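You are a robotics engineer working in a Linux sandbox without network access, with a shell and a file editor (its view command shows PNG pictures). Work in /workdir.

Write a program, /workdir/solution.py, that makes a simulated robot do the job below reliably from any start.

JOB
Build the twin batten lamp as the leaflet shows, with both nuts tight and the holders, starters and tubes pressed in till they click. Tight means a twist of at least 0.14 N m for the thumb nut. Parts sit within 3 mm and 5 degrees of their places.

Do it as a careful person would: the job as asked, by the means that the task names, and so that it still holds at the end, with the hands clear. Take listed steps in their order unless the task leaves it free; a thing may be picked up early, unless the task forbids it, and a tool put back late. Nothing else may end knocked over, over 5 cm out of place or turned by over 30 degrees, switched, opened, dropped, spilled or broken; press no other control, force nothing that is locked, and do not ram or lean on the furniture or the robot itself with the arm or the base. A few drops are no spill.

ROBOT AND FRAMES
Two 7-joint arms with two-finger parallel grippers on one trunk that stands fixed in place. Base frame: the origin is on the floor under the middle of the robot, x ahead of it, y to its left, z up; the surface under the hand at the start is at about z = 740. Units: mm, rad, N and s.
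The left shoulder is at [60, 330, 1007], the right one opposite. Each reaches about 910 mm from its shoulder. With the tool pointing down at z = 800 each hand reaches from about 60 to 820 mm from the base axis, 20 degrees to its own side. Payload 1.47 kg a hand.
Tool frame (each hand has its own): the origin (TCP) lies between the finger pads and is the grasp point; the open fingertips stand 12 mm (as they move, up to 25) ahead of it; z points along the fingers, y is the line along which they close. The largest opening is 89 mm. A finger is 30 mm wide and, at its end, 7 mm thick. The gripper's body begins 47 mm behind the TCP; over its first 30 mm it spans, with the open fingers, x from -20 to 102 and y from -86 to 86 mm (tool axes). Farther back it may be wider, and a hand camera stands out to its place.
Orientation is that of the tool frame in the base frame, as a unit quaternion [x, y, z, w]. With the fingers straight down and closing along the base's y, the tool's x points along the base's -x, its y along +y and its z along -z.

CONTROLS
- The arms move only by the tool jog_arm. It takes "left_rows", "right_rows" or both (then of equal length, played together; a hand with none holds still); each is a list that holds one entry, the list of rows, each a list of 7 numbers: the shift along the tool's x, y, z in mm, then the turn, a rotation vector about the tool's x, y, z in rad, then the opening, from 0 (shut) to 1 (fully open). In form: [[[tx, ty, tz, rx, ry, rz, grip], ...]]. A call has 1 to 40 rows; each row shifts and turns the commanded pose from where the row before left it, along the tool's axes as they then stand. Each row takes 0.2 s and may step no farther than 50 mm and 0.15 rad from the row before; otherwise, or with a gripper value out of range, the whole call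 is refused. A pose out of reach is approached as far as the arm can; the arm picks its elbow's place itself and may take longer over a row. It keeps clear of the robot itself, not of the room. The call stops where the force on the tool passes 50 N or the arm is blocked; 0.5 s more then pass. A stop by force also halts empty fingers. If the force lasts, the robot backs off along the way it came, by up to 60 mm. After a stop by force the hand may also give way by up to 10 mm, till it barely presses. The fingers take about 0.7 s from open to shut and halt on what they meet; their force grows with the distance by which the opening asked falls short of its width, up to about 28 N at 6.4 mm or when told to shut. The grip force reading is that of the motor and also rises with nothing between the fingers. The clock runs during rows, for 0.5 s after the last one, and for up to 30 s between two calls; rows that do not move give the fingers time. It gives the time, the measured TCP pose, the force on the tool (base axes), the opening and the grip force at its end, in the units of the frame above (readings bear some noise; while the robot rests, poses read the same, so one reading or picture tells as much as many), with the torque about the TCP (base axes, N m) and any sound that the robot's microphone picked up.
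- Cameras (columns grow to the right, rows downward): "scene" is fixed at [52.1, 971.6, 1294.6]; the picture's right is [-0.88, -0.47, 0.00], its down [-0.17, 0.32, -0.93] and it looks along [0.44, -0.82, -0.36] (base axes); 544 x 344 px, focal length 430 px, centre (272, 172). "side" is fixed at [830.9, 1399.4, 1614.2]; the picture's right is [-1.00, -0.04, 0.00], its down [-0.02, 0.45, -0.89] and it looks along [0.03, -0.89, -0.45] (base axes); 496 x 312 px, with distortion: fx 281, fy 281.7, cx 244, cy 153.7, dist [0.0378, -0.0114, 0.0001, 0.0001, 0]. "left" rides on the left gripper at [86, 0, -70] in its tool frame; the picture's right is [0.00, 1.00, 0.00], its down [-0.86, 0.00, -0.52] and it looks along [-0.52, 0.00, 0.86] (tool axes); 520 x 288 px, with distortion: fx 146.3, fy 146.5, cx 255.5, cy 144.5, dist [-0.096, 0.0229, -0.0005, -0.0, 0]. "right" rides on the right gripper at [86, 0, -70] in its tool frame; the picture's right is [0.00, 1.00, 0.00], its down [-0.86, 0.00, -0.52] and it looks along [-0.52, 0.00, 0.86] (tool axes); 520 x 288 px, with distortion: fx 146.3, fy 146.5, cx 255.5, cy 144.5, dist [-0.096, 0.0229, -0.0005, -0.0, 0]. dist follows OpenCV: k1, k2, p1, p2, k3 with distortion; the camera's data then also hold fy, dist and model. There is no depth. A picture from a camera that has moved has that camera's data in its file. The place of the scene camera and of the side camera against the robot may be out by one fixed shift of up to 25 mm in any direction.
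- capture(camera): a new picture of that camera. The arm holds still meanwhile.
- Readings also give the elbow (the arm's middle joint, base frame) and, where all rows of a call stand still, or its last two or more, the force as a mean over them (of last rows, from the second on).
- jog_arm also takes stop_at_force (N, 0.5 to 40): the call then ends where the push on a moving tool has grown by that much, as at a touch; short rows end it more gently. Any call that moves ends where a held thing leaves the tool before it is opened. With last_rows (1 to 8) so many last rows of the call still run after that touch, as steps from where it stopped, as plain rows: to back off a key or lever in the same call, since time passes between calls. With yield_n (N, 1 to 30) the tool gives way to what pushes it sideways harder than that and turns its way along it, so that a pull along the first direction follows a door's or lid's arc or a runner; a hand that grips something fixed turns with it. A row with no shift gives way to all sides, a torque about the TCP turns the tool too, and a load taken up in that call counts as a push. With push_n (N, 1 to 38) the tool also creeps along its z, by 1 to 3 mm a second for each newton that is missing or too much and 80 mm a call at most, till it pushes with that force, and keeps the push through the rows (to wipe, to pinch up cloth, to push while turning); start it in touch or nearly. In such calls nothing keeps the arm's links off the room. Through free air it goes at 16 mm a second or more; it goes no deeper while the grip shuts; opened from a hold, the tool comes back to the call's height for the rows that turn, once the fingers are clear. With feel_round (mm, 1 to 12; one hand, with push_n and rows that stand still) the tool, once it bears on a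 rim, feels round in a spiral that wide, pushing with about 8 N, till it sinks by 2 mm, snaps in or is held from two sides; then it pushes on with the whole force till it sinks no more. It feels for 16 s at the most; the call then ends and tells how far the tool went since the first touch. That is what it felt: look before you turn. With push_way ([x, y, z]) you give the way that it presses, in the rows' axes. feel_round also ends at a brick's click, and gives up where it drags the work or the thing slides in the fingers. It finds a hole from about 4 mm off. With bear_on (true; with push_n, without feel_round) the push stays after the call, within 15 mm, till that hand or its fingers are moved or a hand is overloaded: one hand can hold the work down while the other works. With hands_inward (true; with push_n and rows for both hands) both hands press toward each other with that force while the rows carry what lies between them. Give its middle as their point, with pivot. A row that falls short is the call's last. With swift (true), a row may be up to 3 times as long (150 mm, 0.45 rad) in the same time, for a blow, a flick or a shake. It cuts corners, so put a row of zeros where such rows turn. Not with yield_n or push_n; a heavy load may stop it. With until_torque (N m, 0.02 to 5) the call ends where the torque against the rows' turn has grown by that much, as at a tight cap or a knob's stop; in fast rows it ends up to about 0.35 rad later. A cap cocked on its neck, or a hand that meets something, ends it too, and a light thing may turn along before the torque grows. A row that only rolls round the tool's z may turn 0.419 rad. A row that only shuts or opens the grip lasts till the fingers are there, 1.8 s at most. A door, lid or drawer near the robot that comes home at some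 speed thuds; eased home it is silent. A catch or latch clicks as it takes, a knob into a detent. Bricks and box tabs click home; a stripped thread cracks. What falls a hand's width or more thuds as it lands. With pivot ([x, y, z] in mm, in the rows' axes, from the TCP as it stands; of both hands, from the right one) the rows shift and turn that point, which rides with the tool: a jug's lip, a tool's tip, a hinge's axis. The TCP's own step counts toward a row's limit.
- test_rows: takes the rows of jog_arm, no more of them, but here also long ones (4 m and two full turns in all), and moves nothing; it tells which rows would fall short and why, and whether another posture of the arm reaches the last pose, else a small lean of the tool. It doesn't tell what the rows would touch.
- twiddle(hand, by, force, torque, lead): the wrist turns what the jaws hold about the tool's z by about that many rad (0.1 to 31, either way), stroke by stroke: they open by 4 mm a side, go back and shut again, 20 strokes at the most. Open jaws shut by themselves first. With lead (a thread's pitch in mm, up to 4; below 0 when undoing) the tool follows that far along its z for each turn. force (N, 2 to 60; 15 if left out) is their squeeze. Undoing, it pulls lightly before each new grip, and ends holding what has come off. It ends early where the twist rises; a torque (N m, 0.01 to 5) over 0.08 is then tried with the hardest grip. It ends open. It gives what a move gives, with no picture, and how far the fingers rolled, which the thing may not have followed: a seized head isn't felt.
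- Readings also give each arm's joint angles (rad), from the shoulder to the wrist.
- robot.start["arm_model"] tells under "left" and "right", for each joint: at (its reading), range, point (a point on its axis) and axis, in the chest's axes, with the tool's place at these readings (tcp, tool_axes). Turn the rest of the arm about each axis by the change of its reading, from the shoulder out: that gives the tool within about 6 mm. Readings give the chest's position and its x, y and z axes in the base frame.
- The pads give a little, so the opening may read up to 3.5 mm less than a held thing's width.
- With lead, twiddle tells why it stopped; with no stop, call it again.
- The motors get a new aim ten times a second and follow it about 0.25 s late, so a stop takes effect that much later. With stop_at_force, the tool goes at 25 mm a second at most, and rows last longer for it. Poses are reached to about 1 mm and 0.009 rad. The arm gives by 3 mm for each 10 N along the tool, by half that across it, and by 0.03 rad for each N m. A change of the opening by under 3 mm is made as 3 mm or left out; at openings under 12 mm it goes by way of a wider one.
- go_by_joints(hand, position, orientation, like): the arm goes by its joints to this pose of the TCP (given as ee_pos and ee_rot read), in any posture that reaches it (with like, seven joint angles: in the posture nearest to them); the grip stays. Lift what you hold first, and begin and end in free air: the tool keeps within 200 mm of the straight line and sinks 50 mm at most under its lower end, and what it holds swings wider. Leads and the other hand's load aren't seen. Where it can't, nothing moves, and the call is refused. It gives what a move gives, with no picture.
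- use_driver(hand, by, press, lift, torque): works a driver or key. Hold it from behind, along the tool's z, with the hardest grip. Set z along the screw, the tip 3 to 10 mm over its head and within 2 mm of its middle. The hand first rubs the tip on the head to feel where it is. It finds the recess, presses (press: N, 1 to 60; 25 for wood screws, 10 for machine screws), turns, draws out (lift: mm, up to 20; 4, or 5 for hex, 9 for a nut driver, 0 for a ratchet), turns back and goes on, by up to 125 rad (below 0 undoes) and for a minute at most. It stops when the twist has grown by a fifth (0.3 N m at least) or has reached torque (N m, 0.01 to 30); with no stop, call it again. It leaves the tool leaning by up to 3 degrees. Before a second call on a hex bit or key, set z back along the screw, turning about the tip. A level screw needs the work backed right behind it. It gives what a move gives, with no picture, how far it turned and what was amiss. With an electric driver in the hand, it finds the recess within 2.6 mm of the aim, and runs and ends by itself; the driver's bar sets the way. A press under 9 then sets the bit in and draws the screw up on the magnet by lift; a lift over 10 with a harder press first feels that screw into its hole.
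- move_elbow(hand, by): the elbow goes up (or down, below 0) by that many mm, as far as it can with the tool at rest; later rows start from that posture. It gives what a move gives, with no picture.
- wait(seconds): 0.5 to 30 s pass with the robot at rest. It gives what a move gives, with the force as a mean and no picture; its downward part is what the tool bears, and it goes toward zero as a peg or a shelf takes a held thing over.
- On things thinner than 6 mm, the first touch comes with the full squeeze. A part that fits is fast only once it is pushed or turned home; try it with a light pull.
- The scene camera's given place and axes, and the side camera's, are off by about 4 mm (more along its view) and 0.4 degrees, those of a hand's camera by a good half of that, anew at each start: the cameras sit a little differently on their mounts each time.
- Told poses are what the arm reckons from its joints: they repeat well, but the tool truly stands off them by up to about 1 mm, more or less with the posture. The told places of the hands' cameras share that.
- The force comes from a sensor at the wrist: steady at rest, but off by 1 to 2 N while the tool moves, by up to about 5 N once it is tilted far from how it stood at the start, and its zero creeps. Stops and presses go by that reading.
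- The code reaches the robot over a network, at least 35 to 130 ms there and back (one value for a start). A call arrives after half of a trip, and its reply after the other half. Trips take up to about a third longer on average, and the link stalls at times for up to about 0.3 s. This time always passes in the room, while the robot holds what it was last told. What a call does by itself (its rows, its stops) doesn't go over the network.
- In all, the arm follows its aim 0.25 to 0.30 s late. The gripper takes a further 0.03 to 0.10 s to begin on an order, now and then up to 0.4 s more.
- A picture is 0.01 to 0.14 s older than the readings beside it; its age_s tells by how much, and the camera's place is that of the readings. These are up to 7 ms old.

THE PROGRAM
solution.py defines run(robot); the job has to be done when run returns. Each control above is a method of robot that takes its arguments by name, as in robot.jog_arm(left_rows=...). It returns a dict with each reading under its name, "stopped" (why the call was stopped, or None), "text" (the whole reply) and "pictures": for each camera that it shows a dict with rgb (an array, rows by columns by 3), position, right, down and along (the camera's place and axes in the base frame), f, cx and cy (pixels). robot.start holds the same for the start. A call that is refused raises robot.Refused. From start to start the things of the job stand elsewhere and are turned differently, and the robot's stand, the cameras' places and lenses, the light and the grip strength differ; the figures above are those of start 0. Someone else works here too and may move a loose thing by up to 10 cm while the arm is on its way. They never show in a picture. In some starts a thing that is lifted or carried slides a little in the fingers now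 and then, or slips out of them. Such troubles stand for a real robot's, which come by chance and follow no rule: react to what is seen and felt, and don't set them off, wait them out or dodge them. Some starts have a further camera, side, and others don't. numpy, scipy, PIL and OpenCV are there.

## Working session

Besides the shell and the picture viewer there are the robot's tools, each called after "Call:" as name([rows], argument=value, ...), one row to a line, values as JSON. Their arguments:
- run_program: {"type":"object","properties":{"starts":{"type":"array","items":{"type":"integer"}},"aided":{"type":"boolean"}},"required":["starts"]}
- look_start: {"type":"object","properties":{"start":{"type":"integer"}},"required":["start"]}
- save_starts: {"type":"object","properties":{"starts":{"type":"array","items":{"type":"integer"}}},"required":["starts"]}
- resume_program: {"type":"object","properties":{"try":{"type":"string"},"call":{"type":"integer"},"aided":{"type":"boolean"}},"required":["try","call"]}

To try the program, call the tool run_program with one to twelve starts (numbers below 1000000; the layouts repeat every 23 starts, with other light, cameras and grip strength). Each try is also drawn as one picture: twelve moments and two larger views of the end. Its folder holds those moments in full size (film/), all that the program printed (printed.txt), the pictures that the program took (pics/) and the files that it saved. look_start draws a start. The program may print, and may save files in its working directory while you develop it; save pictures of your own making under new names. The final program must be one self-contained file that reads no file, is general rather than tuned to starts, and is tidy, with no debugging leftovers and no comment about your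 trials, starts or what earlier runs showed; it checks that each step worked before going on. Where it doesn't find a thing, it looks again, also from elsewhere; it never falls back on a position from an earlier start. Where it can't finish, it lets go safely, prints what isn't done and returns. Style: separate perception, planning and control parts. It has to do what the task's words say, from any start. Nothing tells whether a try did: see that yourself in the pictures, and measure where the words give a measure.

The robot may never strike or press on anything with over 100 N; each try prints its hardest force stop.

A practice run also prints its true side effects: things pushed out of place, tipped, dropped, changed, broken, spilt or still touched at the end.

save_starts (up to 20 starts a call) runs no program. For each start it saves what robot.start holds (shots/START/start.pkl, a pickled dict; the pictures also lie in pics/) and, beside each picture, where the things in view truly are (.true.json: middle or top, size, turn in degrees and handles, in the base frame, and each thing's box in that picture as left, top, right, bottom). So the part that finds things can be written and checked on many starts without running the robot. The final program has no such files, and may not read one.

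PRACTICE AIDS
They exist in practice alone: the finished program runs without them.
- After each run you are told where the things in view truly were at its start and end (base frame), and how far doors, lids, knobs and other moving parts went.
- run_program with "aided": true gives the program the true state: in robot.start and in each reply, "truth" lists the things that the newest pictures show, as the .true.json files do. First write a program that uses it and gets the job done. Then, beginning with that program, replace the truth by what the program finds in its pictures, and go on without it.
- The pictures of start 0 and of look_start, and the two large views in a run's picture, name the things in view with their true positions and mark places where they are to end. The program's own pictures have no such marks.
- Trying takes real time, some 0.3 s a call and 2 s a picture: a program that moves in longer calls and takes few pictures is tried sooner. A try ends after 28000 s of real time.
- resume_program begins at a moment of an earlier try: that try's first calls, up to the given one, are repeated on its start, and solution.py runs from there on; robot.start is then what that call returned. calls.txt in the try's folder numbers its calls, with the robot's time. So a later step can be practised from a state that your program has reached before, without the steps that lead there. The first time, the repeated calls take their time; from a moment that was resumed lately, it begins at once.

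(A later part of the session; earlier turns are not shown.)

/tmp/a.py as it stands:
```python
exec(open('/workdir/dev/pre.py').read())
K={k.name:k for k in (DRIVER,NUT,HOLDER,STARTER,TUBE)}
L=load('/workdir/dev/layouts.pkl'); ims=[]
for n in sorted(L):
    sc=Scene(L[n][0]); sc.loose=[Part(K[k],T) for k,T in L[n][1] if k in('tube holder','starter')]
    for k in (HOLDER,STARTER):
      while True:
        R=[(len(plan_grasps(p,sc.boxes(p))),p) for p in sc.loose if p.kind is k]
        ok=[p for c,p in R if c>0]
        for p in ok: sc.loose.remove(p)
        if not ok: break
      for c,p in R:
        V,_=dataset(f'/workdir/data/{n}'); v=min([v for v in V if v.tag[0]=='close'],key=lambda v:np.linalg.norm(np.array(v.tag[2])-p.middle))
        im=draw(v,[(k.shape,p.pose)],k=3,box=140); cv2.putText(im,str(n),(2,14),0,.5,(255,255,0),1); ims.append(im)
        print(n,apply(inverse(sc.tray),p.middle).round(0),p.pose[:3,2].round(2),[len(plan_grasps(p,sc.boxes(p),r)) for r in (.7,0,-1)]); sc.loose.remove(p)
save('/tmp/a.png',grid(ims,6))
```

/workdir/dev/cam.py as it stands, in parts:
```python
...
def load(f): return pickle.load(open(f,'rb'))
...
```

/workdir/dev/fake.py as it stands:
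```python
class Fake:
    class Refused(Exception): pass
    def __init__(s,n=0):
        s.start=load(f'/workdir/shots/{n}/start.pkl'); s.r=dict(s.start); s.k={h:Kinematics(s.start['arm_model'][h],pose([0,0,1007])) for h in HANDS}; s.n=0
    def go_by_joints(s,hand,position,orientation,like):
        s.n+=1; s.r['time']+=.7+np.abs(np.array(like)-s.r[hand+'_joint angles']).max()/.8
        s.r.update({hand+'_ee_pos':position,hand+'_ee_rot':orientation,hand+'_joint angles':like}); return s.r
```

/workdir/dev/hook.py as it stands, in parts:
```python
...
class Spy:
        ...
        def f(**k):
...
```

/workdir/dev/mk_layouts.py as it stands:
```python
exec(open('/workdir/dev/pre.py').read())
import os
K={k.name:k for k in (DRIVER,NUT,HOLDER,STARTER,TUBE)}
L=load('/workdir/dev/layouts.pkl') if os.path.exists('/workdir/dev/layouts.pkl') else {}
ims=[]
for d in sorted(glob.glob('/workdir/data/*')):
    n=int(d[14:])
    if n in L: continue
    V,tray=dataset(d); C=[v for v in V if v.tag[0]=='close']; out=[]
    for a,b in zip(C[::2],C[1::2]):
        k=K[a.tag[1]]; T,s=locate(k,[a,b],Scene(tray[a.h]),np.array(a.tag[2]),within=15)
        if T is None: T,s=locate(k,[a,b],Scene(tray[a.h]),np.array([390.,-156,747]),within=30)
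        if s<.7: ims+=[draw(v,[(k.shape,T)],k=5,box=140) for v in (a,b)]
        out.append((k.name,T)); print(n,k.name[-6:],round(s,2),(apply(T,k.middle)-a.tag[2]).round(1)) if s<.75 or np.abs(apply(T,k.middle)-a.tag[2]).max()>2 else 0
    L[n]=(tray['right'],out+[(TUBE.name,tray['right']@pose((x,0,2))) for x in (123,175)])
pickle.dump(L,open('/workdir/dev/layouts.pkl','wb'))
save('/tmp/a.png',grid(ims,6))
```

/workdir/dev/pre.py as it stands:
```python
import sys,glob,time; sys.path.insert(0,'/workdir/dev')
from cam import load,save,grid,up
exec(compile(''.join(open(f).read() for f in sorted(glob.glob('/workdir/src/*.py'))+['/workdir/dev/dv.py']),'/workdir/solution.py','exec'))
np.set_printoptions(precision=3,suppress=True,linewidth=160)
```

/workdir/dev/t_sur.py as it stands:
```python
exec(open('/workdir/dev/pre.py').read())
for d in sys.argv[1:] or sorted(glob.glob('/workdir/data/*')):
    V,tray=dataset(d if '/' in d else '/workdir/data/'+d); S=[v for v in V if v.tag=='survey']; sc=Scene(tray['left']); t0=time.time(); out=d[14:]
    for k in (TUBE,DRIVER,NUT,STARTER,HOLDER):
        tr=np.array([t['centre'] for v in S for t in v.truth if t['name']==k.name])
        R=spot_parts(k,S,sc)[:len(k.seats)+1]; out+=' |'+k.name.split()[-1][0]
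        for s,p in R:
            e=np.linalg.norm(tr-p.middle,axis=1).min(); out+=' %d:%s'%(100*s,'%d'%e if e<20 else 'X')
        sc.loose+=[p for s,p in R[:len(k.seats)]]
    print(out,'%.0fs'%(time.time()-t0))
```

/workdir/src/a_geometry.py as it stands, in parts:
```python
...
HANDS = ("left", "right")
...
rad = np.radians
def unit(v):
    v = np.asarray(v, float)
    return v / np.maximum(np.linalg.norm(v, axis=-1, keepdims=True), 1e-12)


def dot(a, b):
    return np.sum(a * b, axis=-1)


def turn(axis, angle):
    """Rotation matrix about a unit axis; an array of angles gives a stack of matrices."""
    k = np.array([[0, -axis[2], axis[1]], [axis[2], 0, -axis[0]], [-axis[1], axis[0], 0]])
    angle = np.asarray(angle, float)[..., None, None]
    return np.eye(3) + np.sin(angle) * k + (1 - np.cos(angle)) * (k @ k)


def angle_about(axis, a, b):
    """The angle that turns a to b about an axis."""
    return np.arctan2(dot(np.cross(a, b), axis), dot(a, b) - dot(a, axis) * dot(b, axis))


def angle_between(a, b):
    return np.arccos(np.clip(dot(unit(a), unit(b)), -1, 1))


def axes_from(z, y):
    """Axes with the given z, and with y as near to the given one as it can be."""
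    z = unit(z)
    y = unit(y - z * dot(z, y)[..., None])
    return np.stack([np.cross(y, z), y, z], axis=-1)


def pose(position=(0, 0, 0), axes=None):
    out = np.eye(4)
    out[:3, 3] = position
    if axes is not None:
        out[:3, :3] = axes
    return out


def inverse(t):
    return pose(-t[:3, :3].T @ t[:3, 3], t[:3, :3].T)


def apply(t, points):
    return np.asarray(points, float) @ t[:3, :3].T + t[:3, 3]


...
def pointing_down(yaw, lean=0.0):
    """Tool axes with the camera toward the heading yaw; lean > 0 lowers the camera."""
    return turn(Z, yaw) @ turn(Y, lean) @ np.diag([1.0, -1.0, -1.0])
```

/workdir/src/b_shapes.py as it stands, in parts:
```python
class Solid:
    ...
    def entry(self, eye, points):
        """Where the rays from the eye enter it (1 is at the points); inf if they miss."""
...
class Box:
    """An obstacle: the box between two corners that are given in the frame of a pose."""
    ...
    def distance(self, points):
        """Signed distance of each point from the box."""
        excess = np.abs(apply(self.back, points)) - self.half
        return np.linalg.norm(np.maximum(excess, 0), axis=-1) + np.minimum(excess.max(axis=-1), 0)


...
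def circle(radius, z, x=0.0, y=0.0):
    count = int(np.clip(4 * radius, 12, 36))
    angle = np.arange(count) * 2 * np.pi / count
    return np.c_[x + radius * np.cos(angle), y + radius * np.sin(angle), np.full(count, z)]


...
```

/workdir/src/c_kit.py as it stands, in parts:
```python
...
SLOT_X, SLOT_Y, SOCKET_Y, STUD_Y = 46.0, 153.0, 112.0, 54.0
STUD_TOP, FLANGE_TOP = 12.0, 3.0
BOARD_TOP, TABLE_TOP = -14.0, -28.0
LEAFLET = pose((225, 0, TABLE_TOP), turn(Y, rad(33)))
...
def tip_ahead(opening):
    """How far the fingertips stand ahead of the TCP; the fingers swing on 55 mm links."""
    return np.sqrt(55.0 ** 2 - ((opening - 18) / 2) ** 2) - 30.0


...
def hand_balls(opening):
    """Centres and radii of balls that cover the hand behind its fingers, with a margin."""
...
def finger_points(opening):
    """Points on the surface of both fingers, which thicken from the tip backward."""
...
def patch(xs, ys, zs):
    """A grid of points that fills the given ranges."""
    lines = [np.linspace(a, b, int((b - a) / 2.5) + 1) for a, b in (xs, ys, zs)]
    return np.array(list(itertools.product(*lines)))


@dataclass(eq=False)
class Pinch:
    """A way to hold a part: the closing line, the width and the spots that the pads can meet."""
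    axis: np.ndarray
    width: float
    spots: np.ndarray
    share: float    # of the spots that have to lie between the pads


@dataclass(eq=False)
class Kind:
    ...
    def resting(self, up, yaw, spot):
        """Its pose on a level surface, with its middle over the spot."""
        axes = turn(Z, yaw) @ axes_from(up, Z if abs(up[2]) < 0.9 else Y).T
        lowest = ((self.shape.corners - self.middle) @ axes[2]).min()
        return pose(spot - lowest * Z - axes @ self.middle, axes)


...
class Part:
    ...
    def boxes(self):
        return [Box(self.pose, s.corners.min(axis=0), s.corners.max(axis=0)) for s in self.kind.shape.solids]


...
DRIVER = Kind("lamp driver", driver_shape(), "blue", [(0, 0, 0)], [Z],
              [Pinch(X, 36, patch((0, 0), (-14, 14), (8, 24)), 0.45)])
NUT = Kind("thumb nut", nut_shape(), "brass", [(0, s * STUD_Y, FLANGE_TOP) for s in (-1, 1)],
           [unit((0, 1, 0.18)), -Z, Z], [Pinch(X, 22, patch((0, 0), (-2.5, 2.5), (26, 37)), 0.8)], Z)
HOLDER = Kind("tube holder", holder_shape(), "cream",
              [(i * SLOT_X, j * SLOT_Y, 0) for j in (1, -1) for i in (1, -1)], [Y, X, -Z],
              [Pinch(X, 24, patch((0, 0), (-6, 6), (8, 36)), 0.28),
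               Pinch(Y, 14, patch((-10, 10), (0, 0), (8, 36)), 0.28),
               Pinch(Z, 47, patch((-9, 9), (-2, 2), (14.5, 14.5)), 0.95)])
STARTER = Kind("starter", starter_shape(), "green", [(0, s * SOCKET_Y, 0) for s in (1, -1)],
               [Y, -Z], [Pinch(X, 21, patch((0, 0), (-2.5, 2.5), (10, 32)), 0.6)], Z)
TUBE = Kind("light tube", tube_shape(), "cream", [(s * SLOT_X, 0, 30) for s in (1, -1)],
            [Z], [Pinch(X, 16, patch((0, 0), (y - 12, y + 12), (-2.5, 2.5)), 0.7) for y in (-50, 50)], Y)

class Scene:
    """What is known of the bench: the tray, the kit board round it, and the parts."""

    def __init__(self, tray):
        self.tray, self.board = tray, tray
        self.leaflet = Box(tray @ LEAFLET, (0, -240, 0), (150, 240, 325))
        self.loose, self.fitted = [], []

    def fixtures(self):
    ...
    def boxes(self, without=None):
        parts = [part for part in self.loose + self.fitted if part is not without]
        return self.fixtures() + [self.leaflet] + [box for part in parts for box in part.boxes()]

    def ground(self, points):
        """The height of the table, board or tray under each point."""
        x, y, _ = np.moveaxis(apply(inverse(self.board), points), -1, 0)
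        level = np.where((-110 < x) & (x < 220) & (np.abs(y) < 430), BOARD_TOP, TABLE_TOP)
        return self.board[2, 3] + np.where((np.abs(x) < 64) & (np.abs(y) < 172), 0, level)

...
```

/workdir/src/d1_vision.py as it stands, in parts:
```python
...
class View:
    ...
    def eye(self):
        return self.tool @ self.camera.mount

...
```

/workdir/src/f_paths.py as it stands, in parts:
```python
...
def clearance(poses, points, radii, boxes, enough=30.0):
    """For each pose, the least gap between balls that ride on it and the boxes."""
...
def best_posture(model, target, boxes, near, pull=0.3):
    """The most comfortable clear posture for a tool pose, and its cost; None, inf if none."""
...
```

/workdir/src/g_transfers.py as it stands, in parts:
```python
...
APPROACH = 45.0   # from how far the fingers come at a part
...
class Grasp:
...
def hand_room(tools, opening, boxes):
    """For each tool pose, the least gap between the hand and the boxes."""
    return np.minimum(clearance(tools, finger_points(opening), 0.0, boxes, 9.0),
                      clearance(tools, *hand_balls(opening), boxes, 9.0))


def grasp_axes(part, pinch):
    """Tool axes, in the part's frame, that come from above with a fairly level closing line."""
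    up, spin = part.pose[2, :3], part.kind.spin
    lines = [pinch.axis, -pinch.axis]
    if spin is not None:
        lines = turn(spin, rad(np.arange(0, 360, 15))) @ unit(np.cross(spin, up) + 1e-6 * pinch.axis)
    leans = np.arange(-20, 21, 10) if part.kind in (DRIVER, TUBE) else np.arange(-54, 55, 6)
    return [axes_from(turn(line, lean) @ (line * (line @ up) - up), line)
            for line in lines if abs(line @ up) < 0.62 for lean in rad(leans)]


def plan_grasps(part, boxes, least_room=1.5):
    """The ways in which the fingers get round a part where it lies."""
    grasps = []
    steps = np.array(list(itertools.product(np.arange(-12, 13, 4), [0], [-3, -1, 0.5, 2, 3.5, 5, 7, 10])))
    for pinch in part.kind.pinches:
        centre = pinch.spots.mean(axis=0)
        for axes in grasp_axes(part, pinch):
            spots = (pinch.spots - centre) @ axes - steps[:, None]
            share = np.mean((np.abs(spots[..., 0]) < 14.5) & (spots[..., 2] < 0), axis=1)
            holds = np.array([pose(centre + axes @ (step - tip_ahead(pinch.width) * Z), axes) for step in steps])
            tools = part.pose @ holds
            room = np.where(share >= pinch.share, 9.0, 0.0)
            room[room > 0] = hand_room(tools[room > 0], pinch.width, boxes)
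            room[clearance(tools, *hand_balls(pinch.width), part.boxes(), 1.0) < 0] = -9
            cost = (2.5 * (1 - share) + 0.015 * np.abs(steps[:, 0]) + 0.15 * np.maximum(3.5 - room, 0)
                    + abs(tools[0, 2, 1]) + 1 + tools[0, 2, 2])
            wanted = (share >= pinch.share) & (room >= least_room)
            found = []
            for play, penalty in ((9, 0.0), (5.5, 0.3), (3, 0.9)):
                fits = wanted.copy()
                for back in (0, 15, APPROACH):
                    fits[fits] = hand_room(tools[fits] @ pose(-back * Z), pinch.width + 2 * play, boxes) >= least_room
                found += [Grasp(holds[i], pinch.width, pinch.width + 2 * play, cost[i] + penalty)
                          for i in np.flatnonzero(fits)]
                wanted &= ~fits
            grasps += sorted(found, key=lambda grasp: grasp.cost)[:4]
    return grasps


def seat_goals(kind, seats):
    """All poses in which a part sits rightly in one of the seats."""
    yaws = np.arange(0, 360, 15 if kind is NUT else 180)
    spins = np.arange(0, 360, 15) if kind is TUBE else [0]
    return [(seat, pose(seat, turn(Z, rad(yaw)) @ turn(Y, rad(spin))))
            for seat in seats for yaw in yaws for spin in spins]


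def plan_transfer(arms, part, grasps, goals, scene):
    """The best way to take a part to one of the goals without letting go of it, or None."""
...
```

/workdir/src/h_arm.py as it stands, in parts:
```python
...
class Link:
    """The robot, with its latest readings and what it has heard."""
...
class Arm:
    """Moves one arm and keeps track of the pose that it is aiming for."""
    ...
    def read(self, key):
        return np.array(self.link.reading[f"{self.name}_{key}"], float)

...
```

View /tmp/a.png

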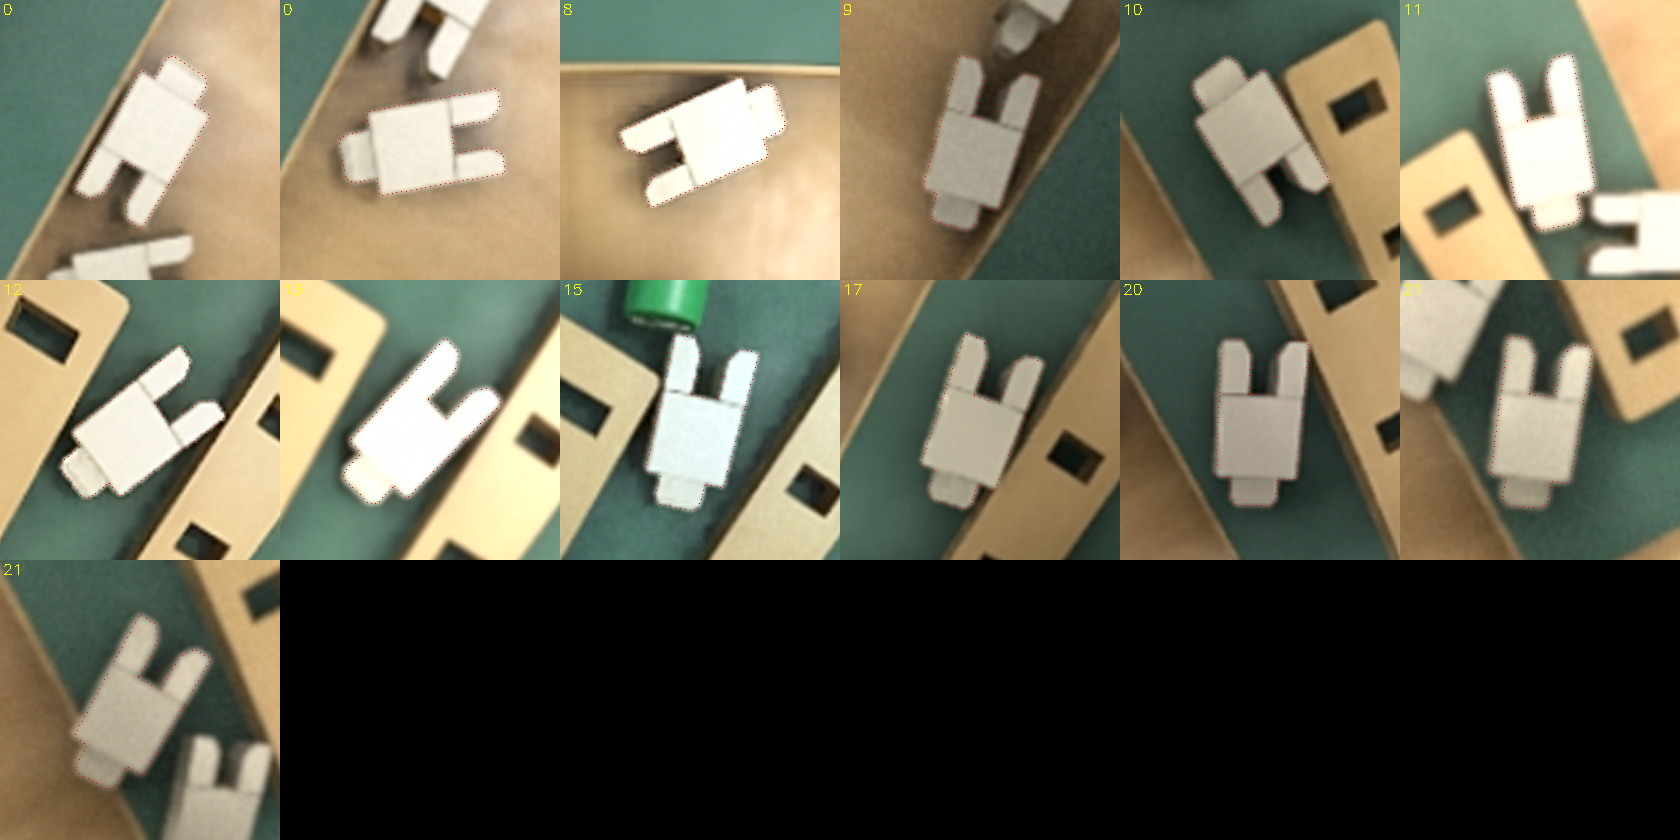

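```bash
cd /workdir && python - <<'E'
s=open('src/c_kit.py').read()
s=s.replace('''               Pinch(Y, 14, patch((-10, 10), (0, 0), (8, 36)), 0.28),
               Pinch(Z, 47, patch((-9, 9), (-2, 2), (14.5, 14.5)), 0.95)])''','''               Pinch(Y, 14, patch((-10, 10), (0, 0), (8, 36)), 0.28)]
              + [end_pinch(side, rad(skew)) for side in (1, -1) for skew in (0, 7, 14, 21, 28)])''')
s=s.replace('''@dataclass(eq=False)
class Kind:''','''def end_pinch(side, skew):
    """Holds a holder from end to end, by its tenon and one prong, where its sides are barred."""
    axis = turn(Y, side * skew) @ Z
    ends = np.array([(-5.6, 0, -9), (12, 0, 38)] if skew else [(1, 0, -9), (8, 0, 38)]) * (side, 1, 1)
    width = (ends[1] - ends[0]) @ axis
    return Pinch(axis, width, np.vstack([end + patch((-2.5, 2.5), (-1.5, 1.5), (0, 0)) for end in ends]), 1.0)


@dataclass(eq=False)
class Kind:''')
open('src/c_kit.py','w').write(s)
E
time python /tmp/a.py
```

```text
Still running in the background as job /tmp/bash_jobs.1000/1592c0747980 (pid 3261).
```

```bash
cd /workdir; J=/tmp/bash_jobs.1000/1592c0747980; cat $J/stdout $J/stderr $J/rc 2>&1; nproc; ps aux --sort=-%cpu | head -4 | cut -c1-150
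```

```text
Traceback (most recent call last):
  File "/tmp/a.py", line 16, in <module>
    save('/tmp/a.png',grid(ims,6))
                      ~~~~^^^^^^^
  File "/workdir/dev/cam.py", line 27, in grid
    H=max(i.shape[0] for i in ims);W=max(i.shape[1] for i in ims)
ValueError: max() iterable argument is empty

real	9m40.262s
user	9m36.979s
sys	0m0.757s
1
2
USER       PID %CPU %MEM    VSZ   RSS TTY      STAT START   TIME COMMAND
root         1  0.2  0.3  64956 13016 ?        S<Ll 12:44   0:25 /process_api --firecracker-init --addr 0.0.0.0:2024 --max-ws-buffer-size 32768 --bloc
root      1911  0.2  0.0      0     0 ?        I    13:49   0:11 [kdamond.0]
```

```bash
cd /workdir && python - <<'E'
s=open('src/g_transfers.py').read()
i=s.index('def grasp_axes'); j=s.index('def seat_goals')
s=s[:i]+'''def grasp_axes(part, pinch):
    """Tool axes, in the part's frame, that come from above with a fairly level closing line."""
    up, spin = part.pose[2, :3], part.kind.spin
    lines = [pinch.axis, -pinch.axis]
    if spin is not None:
        lines = turn(spin, rad(np.arange(0, 360, 15))) @ unit(np.cross(spin, up) + 1e-6 * pinch.axis)
    leans = np.arange(-20, 21, 10) if part.kind is TUBE or pinch.width > 30 else np.arange(-54, 55, 6)
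    return np.reshape([axes_from(turn(line, lean) @ (line * (line @ up) - up), line)
                       for line in lines if abs(line @ up) < 0.62 for lean in rad(leans)], (-1, 3, 3))


def plan_grasps(part, boxes, least_room=1.5):
    """The ways in which the fingers get round a part where it lies."""
    grasps = []
    steps = np.array(list(itertools.product(np.arange(-12, 13, 4), [0], [-3, -1, 0.5, 2, 3.5, 5, 7, 10])))
    for pinch in part.kind.pinches:
        centre, axes = pinch.spots.mean(axis=0), grasp_axes(part, pinch)
        spots = ((pinch.spots - centre) @ axes)[:, None] - steps[:, None]
        share = np.mean((np.abs(spots[..., 0]) < 14.5) & (spots[..., 2] < 0), axis=-1)
        way, step = np.nonzero(share >= pinch.share)
        holds = np.tile(np.eye(4), (len(way), 1, 1))
        holds[:, :3, :3] = axes[way]
        holds[:, :3, 3] = centre + dot(axes[way], (steps[step] - tip_ahead(pinch.width) * Z)[:, None])
        tools = part.pose @ holds
        room = hand_room(tools, pinch.width, boxes)
        wanted = (room >= least_room) & (clearance(tools, *hand_balls(pinch.width), part.boxes(), 1.0) > 0)
        cost = (2.5 * (1 - share[way, step]) + 0.015 * np.abs(steps[step, 0]) + 0.15 * np.maximum(3.5 - room, 0)
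                + np.abs(tools[:, 2, 1]) + 1 + tools[:, 2, 2] + pinch.cost)
        found = []
        for play, penalty in ((9, 0.0), (5.5, 0.3), (3, 0.9)):
            fits, opening = wanted.copy(), pinch.width + 2 * play
            for back in (0, 15, APPROACH):
                fits[fits] = hand_room(tools[fits] @ pose(-back * Z), opening, boxes) >= least_room
            found += [(way[i], cost[i] + penalty, i, opening) for i in np.flatnonzero(fits)]
            wanted &= ~fits
        for _, group in itertools.groupby(sorted(found), key=lambda entry: entry[0]):
            grasps += [Grasp(holds[i], pinch.width, opening, total) for _, total, i, opening in list(group)[:4]]
    return grasps


'''+s[j:]
s+='''

def plan_fitting(arms, part, seats, scene, least_room=1.5):
    """How to take a part straight to one of the seats, or None."""
    grasps = [grasp for grasp in plan_grasps(part, scene.boxes(without=part), least_room) if grasp.width < 40]
    return plan_transfer(arms, part, grasps, seat_goals(part.kind, seats), scene)


def free_spots(part, seats, scene):
    """Level spots with room round them where a part can be laid down, the handiest first."""
    spots = apply(scene.board, list(itertools.product((-250, -190, -40, 30, 100, 160), range(-360, 361, 60), [0])))
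    spots[:, 2] = scene.ground(spots)
    size = np.ptp(part.kind.shape.corners, axis=0).max()
    room = np.array([min(box.distance(spot + 7 * Z) for box in scene.boxes(without=part)
                         if box.distance(spot - Z) > 0 or box.distance(spot + Z) < 0) for spot in spots]) - size / 2
    to_seat = np.linalg.norm(spots[:, None] - apply(scene.tray, seats), axis=-1).min(axis=1)
    cost = (0.3 * to_seat + 0.3 * np.linalg.norm(spots - part.middle, axis=1)
            + 0.5 * np.abs(spots[:, 0] - 520) + 4 * np.maximum(70 - room, 0))
    usable = (room > 35) & (spots[:, 2] < scene.board[2, 3])
    return spots[usable][np.argsort(cost[usable])]


def plan_relaying(arms, part, seats, scene, least_room=1.5):
    """How to lay a part down so that it can be taken to a seat from there, or None."""
    kind, grasps = part.kind, plan_grasps(part, scene.boxes(without=part), least_room)
    rest = Scene(scene.tray, scene.board, [other for other in scene.loose if other is not part], scene.fitted)
    options = []
    for spot in free_spots(part, seats, scene)[:8] if grasps else []:
        for yaw in rad(np.arange(0, 360, 60)):
            laid = Part(kind, kind.resting(kind.ups[0], yaw, spot))
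            goals = [(None, inverse(scene.tray) @ kind.resting(up, yaw, spot)) for up in kind.sides(part.pose)]
            there = plan_transfer(arms, part, grasps, goals, scene)
            if there:
                laid.pose = scene.tray @ there.goal
                onward = plan_fitting(arms, laid, seats, rest)
                if onward:
                    options.append((there.cost + 2 * onward.cost, there))
        if options:
            return min(options, key=lambda option: option[0])[1]
    return None
'''
open('src/g_transfers.py','w').write(s)
E
```

```text
(no output)
```

```bash
cd /workdir && python - <<'E'
s=open('src/g_transfers.py').read()
s=s.replace("def plan_grasps(part, boxes, least_room=1.5):","def plan_grasps(part, pinches, boxes, least_room):").replace("    for pinch in part.kind.pinches:\n        centre, axes","    for pinch in pinches:\n        centre, axes")
i=s.index('def plan_fitting')
s=s[:i]+'''def plan_fitting(arms, part, seats, scene, least_room=1.5):
    """How to take a part straight to one of the seats, or None."""
    pinches = [pinch for pinch in part.kind.pinches if pinch.axis[2] == 0]
    grasps = plan_grasps(part, pinches, scene.boxes(without=part), least_room)
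    return plan_transfer(arms, part, grasps, seat_goals(part.kind, seats), scene)


def free_spots(part, scene):
    """Level spots with room round them where a part can be laid down, the handiest first."""
    spots = apply(scene.board, list(itertools.product((-250, -190, -40, 30, 100, 160), range(-360, 361, 60), [0])))
    spots[:, 2] = scene.ground(spots)
    radius = min(np.ptp(part.kind.shape.corners, axis=0).max() / 2, 70)
    level = np.all(scene.ground(spots[:, None] + circle(radius + 30, 0)) == spots[:, 2:], axis=1)
    room = np.min([box.distance(spots) for box in scene.things(without=part)], axis=0) - radius
    cost = (0.3 * np.abs(spots[:, 1] - scene.tray[1, 3]) + 0.2 * np.linalg.norm(spots - part.middle, axis=1)
            + 0.6 * np.abs(spots[:, 0] - 480) + 4 * np.maximum(70 - room, 0))
    usable = level & (room > 35)
    return spots[usable][np.argsort(cost[usable])]


def lying_goals(part, spot, yaws, scene):
    """Poses in which a part lies at the spot, if possible with the side up that is up now."""
    kind, up = part.kind, part.pose[2, :3]
    axis = Z if kind.spin is None else kind.spin
    first = 0.0 if kind.spin is None else angle_about(axis, kind.ups[0], up)
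    sides = turn(axis, first + np.arange(1 if kind is DRIVER else 4) * np.pi / 2) @ kind.ups[0]
    return [(None, inverse(scene.tray) @ kind.resting(side, yaw, spot))
            for side in [side for side in sides if side @ up > 0.7] or sides for yaw in yaws]


def plan_relaying(arms, part, seats, scene, least_room=1.5):
    """How to lay a part down so that it can be taken to one of the seats from there, or None."""
    grasps = plan_grasps(part, part.kind.pinches, scene.boxes(without=part), least_room)
    rest = Scene(scene.tray, scene.board, [other for other in scene.loose if other is not part], scene.fitted)
    options = []
    for spot in free_spots(part, scene)[:8] if grasps else []:
        for yaw in rad(np.arange(0, 360, 45)):
            there = plan_transfer(arms, part, grasps, lying_goals(part, spot, [yaw], scene), scene)
            onward = there and plan_fitting(arms, Part(part.kind, scene.tray @ there.goal), seats, rest)
            if onward:
                options.append((there.cost + 2 * onward.cost, there))
        if options:
            return min(options, key=lambda option: option[0])[1]
    return None
'''
open('src/g_transfers.py','w').write(s)

s=open('src/c_kit.py').read()
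s=s.replace("    share: float    # of the spots that have to lie between the pads\n","    share: float    # of the spots that have to lie between the pads\n    cost: float = 0.0\n")
s=s.replace("    return Pinch(axis, width, np.vstack([end + patch((-2.5, 2.5), (-1.5, 1.5), (0, 0)) for end in ends]), 1.0)","    spots = np.vstack([end + patch((-2.5, 2.5), (-1.5, 1.5), (0, 0)) for end in ends])\n    return Pinch(axis, width, spots, 1.0, 1.2 + 2 * skew)")
i=s.index('class Scene:'); j=s.index('    def ground(')
s=s[:i]+'''@dataclass(eq=False)
class Scene:
    """What is known of the bench: the tray, the kit board round it, and the parts."""
    tray: np.ndarray
    board: np.ndarray    # the pose that the tray has in the middle of its cradle
    loose: list
    fitted: list

    def things(self, without=None):
        """Boxes round the racks, tube stands, cradle, tray, studs, leaflet and parts."""
        on_board = [((-62, -386, -60), (-30, -214, -2)), ((10, -325, -60), (46, -235, -2)),
                    ((-72, -12, -60), (72, 12, -4)), ((-12, -180, -60), (12, 180, -4))]
        on_board += [((107, y - 6, -60), (191, y + 6, 2)) for y in (-90, 90)]
        on_board += [((x - 15, y - 15, -60), (x + 15, y + 15, -4)) for x in (-57, 57) for y in (-165, 165)]
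        on_tray = [((-64, -172, -60), (64, 172, 0))]
        on_tray += [((-3, y - 3, 0), (3, y + 3, STUD_TOP)) for y in (-STUD_Y, STUD_Y)]
        return ([Box(self.board, *b) for b in on_board] + [Box(self.tray, *b) for b in on_tray]
                + [Box(self.board @ LEAFLET, (0, -280, 0), (150, 280, 325))]
                + [box for part in self.loose + self.fitted if part is not without for box in part.boxes()])

    def boxes(self, without=None):
        """Everything that is in the way: the table, the board and the things on them."""
        return [Box(self.board, (-2000, -2000, -500), (2000, 2000, TABLE_TOP)),
                Box(self.board, (-110, -430, -60), (220, 430, BOARD_TOP))] + self.things(without)

'''+s[j:]
open('src/c_kit.py','w').write(s)
E
cat >> dev/dv.py <<'E'
def mkscene(T): return Scene(T,T,[],[])
E
sed -i 's/Scene(tray\[a.h\])/mkscene(tray[a.h])/g; s/Scene(tray\[.left.\])/mkscene(tray["left"])/' dev/t_sur.py dev/mk_layouts.py dev/t_loc.py
cat > dev/t_plan.py <<'E'
exec(open('/workdir/dev/pre.py').read()); exec(open('/workdir/dev/fake.py').read())
K={k.name:k for k in (DRIVER,NUT,HOLDER,STARTER,TUBE)}
L=load('/workdir/dev/layouts.pkl')
link=Link(Fake(0)); arms=[Arm(link,h) for h in HANDS]
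def desc(t):
    a=t.part.pose@t.grasp.hold; b=t.goal@t.grasp.hold
    return '%s%d/%d:%.1f'%(t.arm.name[0],np.degrees(angle_between(a[:3,2],-Z)),np.degrees(angle_between(b[:3,2],-Z)),t.cost)
for n in [int(a) for a in sys.argv[1:]] or sorted(L):
    sc=mkscene(L[n][0]); sc.loose=[Part(K[k],T) for k,T in L[n][1]]; out=str(n); t0=time.time()
    for k in K.values():
        seats=list(k.seats); out+=' |'
        while seats:
            P=[p for p in sc.loose if p.kind is k]
            t=next(filter(None,(f(arms,p,seats,sc,r) for r in (1.5,.4) for f in (plan_fitting,plan_relaying) for p in P)),None)
            if t and not t.seat:
                out+=' [%s w%d/%d @%d,%d]'%(desc(t),t.grasp.width,t.grasp.opening,*apply(t.goal,k.middle)[:2].round()); t.part.pose=sc.tray@t.goal; continue
            if t: out+=' '+desc(t); seat,goal,p=t.seat,t.goal,t.part
            else: out+=' NO'; seat=seats[0]; goal=pose(seat); p=P[0]
            seats.remove(seat); sc.loose.remove(p); sc.fitted.append(Part(k,sc.tray@goal))
    print(out,'%.0fs'%(time.time()-t0),flush=True)
E
export OMP_NUM_THREADS=1; (python dev/t_plan.py 0 1 2 3 4 5 6 7 8 9 10 > /tmp/p1 2>&1 &  python dev/t_plan.py 11 12 13 14 15 16 17 18 19 20 21 22 >/tmp/p2 2>&1 &) ; sleep 150; cat /tmp/p1 /tmp/p2
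```

```text
0 | l11/1:0.5 | l12/68:0.1 l18/62:0.5 | r30/60:1.5 r30/60:2.3 [r0/0:1.8 w47/58 @-190,0] l23/65:1.8 [l0/1:1.5 w47/65 @-190,0] l24/65:1.9 | r36/52:2.0 [r0/1:0.2 w21/39 @-190,0] l42/48:1.9 | l0/15:0.1 l15/14:0.3 13s
1 | l0/0:0.2 | l12/68:0.7 l24/50:0.9 | r24/65:3.5 l24/66:2.0 l24/63:2.0 [r0/0:1.6 w24/42 @-190,0] r29/60:2.1 | [r0/0:0.1 w21/39 @-190,0] l42/47:2.0 NO | l17/17:0.4 l17/9:1.1 42s
2 | l14/3:0.6 | l17/63:0.5 l23/64:2.1 | r30/59:1.7 r30/60:2.3 r42/48:2.8 l26/65:2.7 | r42/48:2.7 NO | l17/17:0.9 l30/0:2.8 37s
3 | l0/0:0.2 | l6/73:1.9 l18/68:2.0 | l0/64:1.7 [l0/1:1.5 w47/65 @-190,0] r29/60:2.1 [r0/0:1.4 w47/65 @-190,0] l23/65:2.3 [r0/1:1.4 w47/65 @-190,0] r29/60:2.4 | [r14/15:1.5 w21/32 @-190,0] l42/48:2.5 r48/39:2.5 | l17/17:0.6 l17/9:3.4 50s
11 | l0/0:0.2 | l12/68:0.2 l24/57:1.6 | r36/53:2.8 r30/59:2.3 [r0/0:1.6 w47/65 @-190,0] l23/65:1.9 [r0/1:2.2 w49/67 @-190,0] l24/65:1.9 | r42/47:1.9 [r0/0:0.2 w21/39 @-190,0] r42/48:2.0 | r9/17:0.1 r15/15:0.4 13s
12 | l0/0:0.2 | l12/68:0.2 l24/56:1.3 | l24/66:2.0 [r2/0:1.3 w24/42 @-190,-120] l24/65:1.9 [r0/0:2.5 w50/68 @-190,-120] r23/65:2.0 [l25/1:1.6 w24/42 @-190,0] r29/60:2.0 | r36/51:2.0 NO | r9/17:0.1 r14/14:0.4 48s
13 | l0/0:0.2 | l18/63:0.2 l24/58:0.7 | l24/65:2.1 r7/60:1.3 l24/65:2.6 [r0/0:2.0 w49/67 @-190,0] r29/60:2.1 | [r0/1:0.2 w21/39 @-190,0] l42/47:2.0 NO | l0/15:0.1 l15/14:0.3 62s
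```

```bash
cd /workdir && pkill -f t_plan; cat > /tmp/a.py <<'E'
exec(open('/workdir/dev/pre.py').read()); exec(open('/workdir/dev/fake.py').read())
link=Link(Fake(0)); arms=[Arm(link,h) for h in HANDS]
sc=mkscene(pose((595,10,768))); sc.fitted=[Part(k,sc.tray@pose(s)) for k in (DRIVER,NUT,HOLDER) for s in k.seats]+[Part(STARTER,sc.tray@pose((0,-112,0)))]
B=sc.boxes(); c,r=hand_balls(30)
for head in range(-90,121,15):
    out='%4d'%head
    for tilt in (45,55,62,70):
        ax=pointing_down(rad(head),-rad(tilt)); T=sc.tray@pose(np.array([0,112,24])-ax[:,2]*19,ax)
        g=np.min([b.distance(apply(T,c))-r for b in B],axis=0); f=min(b.distance(apply(T,finger_points(30))).min() for b in B)
        out+=' | f%3.0f b%3.0f(%2d) %3.1f %3.1f'%(f,g.min(),g.argmin(),*[best_posture(a.model,T,B,a.joints,0)[1] for a in arms])
    print(out)
E
python /tmp/a.py; tail -n +5 /tmp/p1; tail -n +4 /tmp/p2
```

```text
 -90 | f  5 b  3( 3) 0.0 inf | f  2 b -4( 3) 0.0 inf | f  1 b -9( 3) 0.1 inf | f  1 b-15( 3) 0.4 inf
 -75 | f  4 b  5( 3) 0.0 inf | f  4 b -3( 3) 0.0 inf | f  4 b -9( 3) 0.1 inf | f  4 b-14( 3) 0.6 inf
 -60 | f  9 b 12( 3) 0.0 inf | f  8 b  3( 3) 0.3 inf | f  8 b -2( 5) 0.4 inf | f  8 b -9( 5) 0.7 inf
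 -45 | f  9 b 18( 5) 0.0 2.2 | f  8 b  7( 5) 0.0 3.6 | f  8 b -0( 5) 0.5 inf | f  8 b -8( 5) 0.8 inf
 -30 | f  9 b 11( 8) 0.0 0.3 | f  8 b  4( 8) 0.0 0.5 | f  8 b -2(10) 0.6 0.6 | f  8 b-10(10) 1.7 0.8
 -15 | f  8 b  5( 8) 0.0 0.1 | f  7 b -3( 8) 0.0 0.2 | f  6 b -9( 8) 0.6 0.3 | f  6 b-15( 8) 1.8 0.4
   0 | f  5 b  3( 8) 0.0 0.1 | f  2 b -4( 8) 0.0 0.2 | f  1 b -9( 8) 0.5 0.2 | f  1 b-14( 8) 0.8 0.3
  15 | f  4 b  5( 8) 0.0 0.0 | f  4 b  1( 8) 0.1 0.3 | f  4 b -3( 8) 0.4 0.4 | f  4 b -5( 8) 0.4 0.5
  30 | f -0 b  0( 3) 0.0 0.0 | f -3 b -4( 3) 0.1 0.1 | f -2 b -6( 3) 0.1 0.6 | f -3 b -6( 3) 0.4 1.7
  45 | f -0 b  0( 3) 0.0 0.0 | f -3 b -6( 3) 0.0 0.1 | f -3 b-11( 3) 0.1 0.7 | f -3 b-18( 3) 0.3 1.8
  60 | f  7 b  0( 3) 0.0 0.0 | f  6 b -6( 3) 0.0 0.3 | f  6 b-11( 3) 0.2 0.6 | f  7 b-18( 3) 0.9 1.2
  75 | f  9 b  5( 3) 0.0 0.0 | f  8 b -2( 3) 0.5 0.5 | f  8 b -7( 7) 1.2 1.0 | f  8 b-21( 7) inf inf
  90 | f  9 b 14( 3) 0.4 0.1 | f  8 b  5( 5) 1.6 0.6 | f  8 b -8( 7) 3.4 1.2 | f  8 b-26( 7) inf inf
 105 | f  9 b  5( 8) 2.4 0.2 | f  8 b -2( 8) inf 0.6 | f  8 b -7(12) inf 1.2 | f  8 b-21(12) inf inf
 120 | f  7 b  0( 8) inf 1.1 | f  6 b -6( 8) inf 1.5 | f  6 b-11( 8) inf 2.2 | f  7 b-18( 8) inf 3.9
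4 | r23/0:0.7 | l18/61:0.2 l30/49:1.4 | r30/60:2.1 l18/72:3.6 [r24/23:3.5 w24/30 @-190,0] l24/65:2.0 [r0/1:1.3 w24/42 @-190,0] r29/60:2.1 | r36/52:2.0 [r0/0:0.5 w21/39 @-190,0] l42/48:2.1 | r17/17:0.4 r17/9:1.2 15s
5 | l0/0:0.4 | l18/61:0.2 l18/63:0.8 | r30/60:2.2 l24/65:2.0 [r0/0:1.4 w47/65 @-190,0] r29/60:2.4 [r1/1:1.5 w47/65 @-190,0] l23/65:2.4 | [r0/0:0.3 w21/39 @-190,0] l42/48:2.2 [r14/15:1.5 w21/32 @-190,0] l41/48:2.2 | l15/14:0.5 l17/9:2.3 17s
6 | l0/0:0.2 | l18/68:0.9 l18/62:0.6 | r30/59:2.0 r42/47:3.5 l24/66:1.7 [r25/3:1.6 w24/42 @-190,0] l23/65:2.1 | r42/47:3.9 NO | l9/17:0.3 l17/17:0.6 40s
7 | l0/0:0.2 | l12/71:2.5 l12/67:0.9 | r24/64:2.0 l24/65:2.1 l24/66:2.2 [r0/0:1.6 w47/65 @-190,0] r29/60:2.1 | [r0/0:0.1 w21/39 @-190,0] l42/48:1.9 [r6/6:0.5 w21/39 @-190,0] l42/48:2.1 | l15/14:0.3 l17/9:0.8 13s
8 | l0/0:0.2 | l12/71:0.9 l12/71:0.8 | r30/59:2.1 r24/65:3.6 [r30/0:1.5 w24/42 @-190,0] l23/65:1.8 [r0/0:2.2 w50/68 @-190,0] l23/65:1.9 | r38/53:1.6 r42/46:2.3 | l0/14:0.0 l14/15:0.3 11s
9 | l0/0:0.2 | l11/68:0.1 l18/61:1.0 | r30/59:2.0 r24/66:1.9 [r0/1:1.6 w47/65 @-190,0] l23/65:2.0 [l0/0:1.4 w24/35 @-190,0] r29/60:2.1 | r42/47:2.6 r36/52:3.4 | l17/17:0.4 l17/10:1.1 10s
10 | l0/0:0.2 | l12/67:0.2 l18/61:1.5 | r30/60:1.4 r30/60:2.2 r30/59:2.2 [r0/0:1.5 w47/65 @-190,0] l23/65:2.0 | r42/44:2.4 [r5/4:0.4 w21/39 @-190,0] l42/47:2.1 | r17/17:0.4 r17/10:1.2 11s
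14 | l10/1:0.4 | l18/63:0.2 l18/63:1.0 | r24/65:2.0 l24/66:1.9 [r27/1:1.8 w24/42 @-190,0] l23/65:2.0 [r1/0:1.6 w24/42 @-190,0] r29/60:2.1 | [r0/2:0.2 w21/39 @-190,0] l42/48:2.2 NO | l17/17:0.4 l17/9:1.1 47s
```

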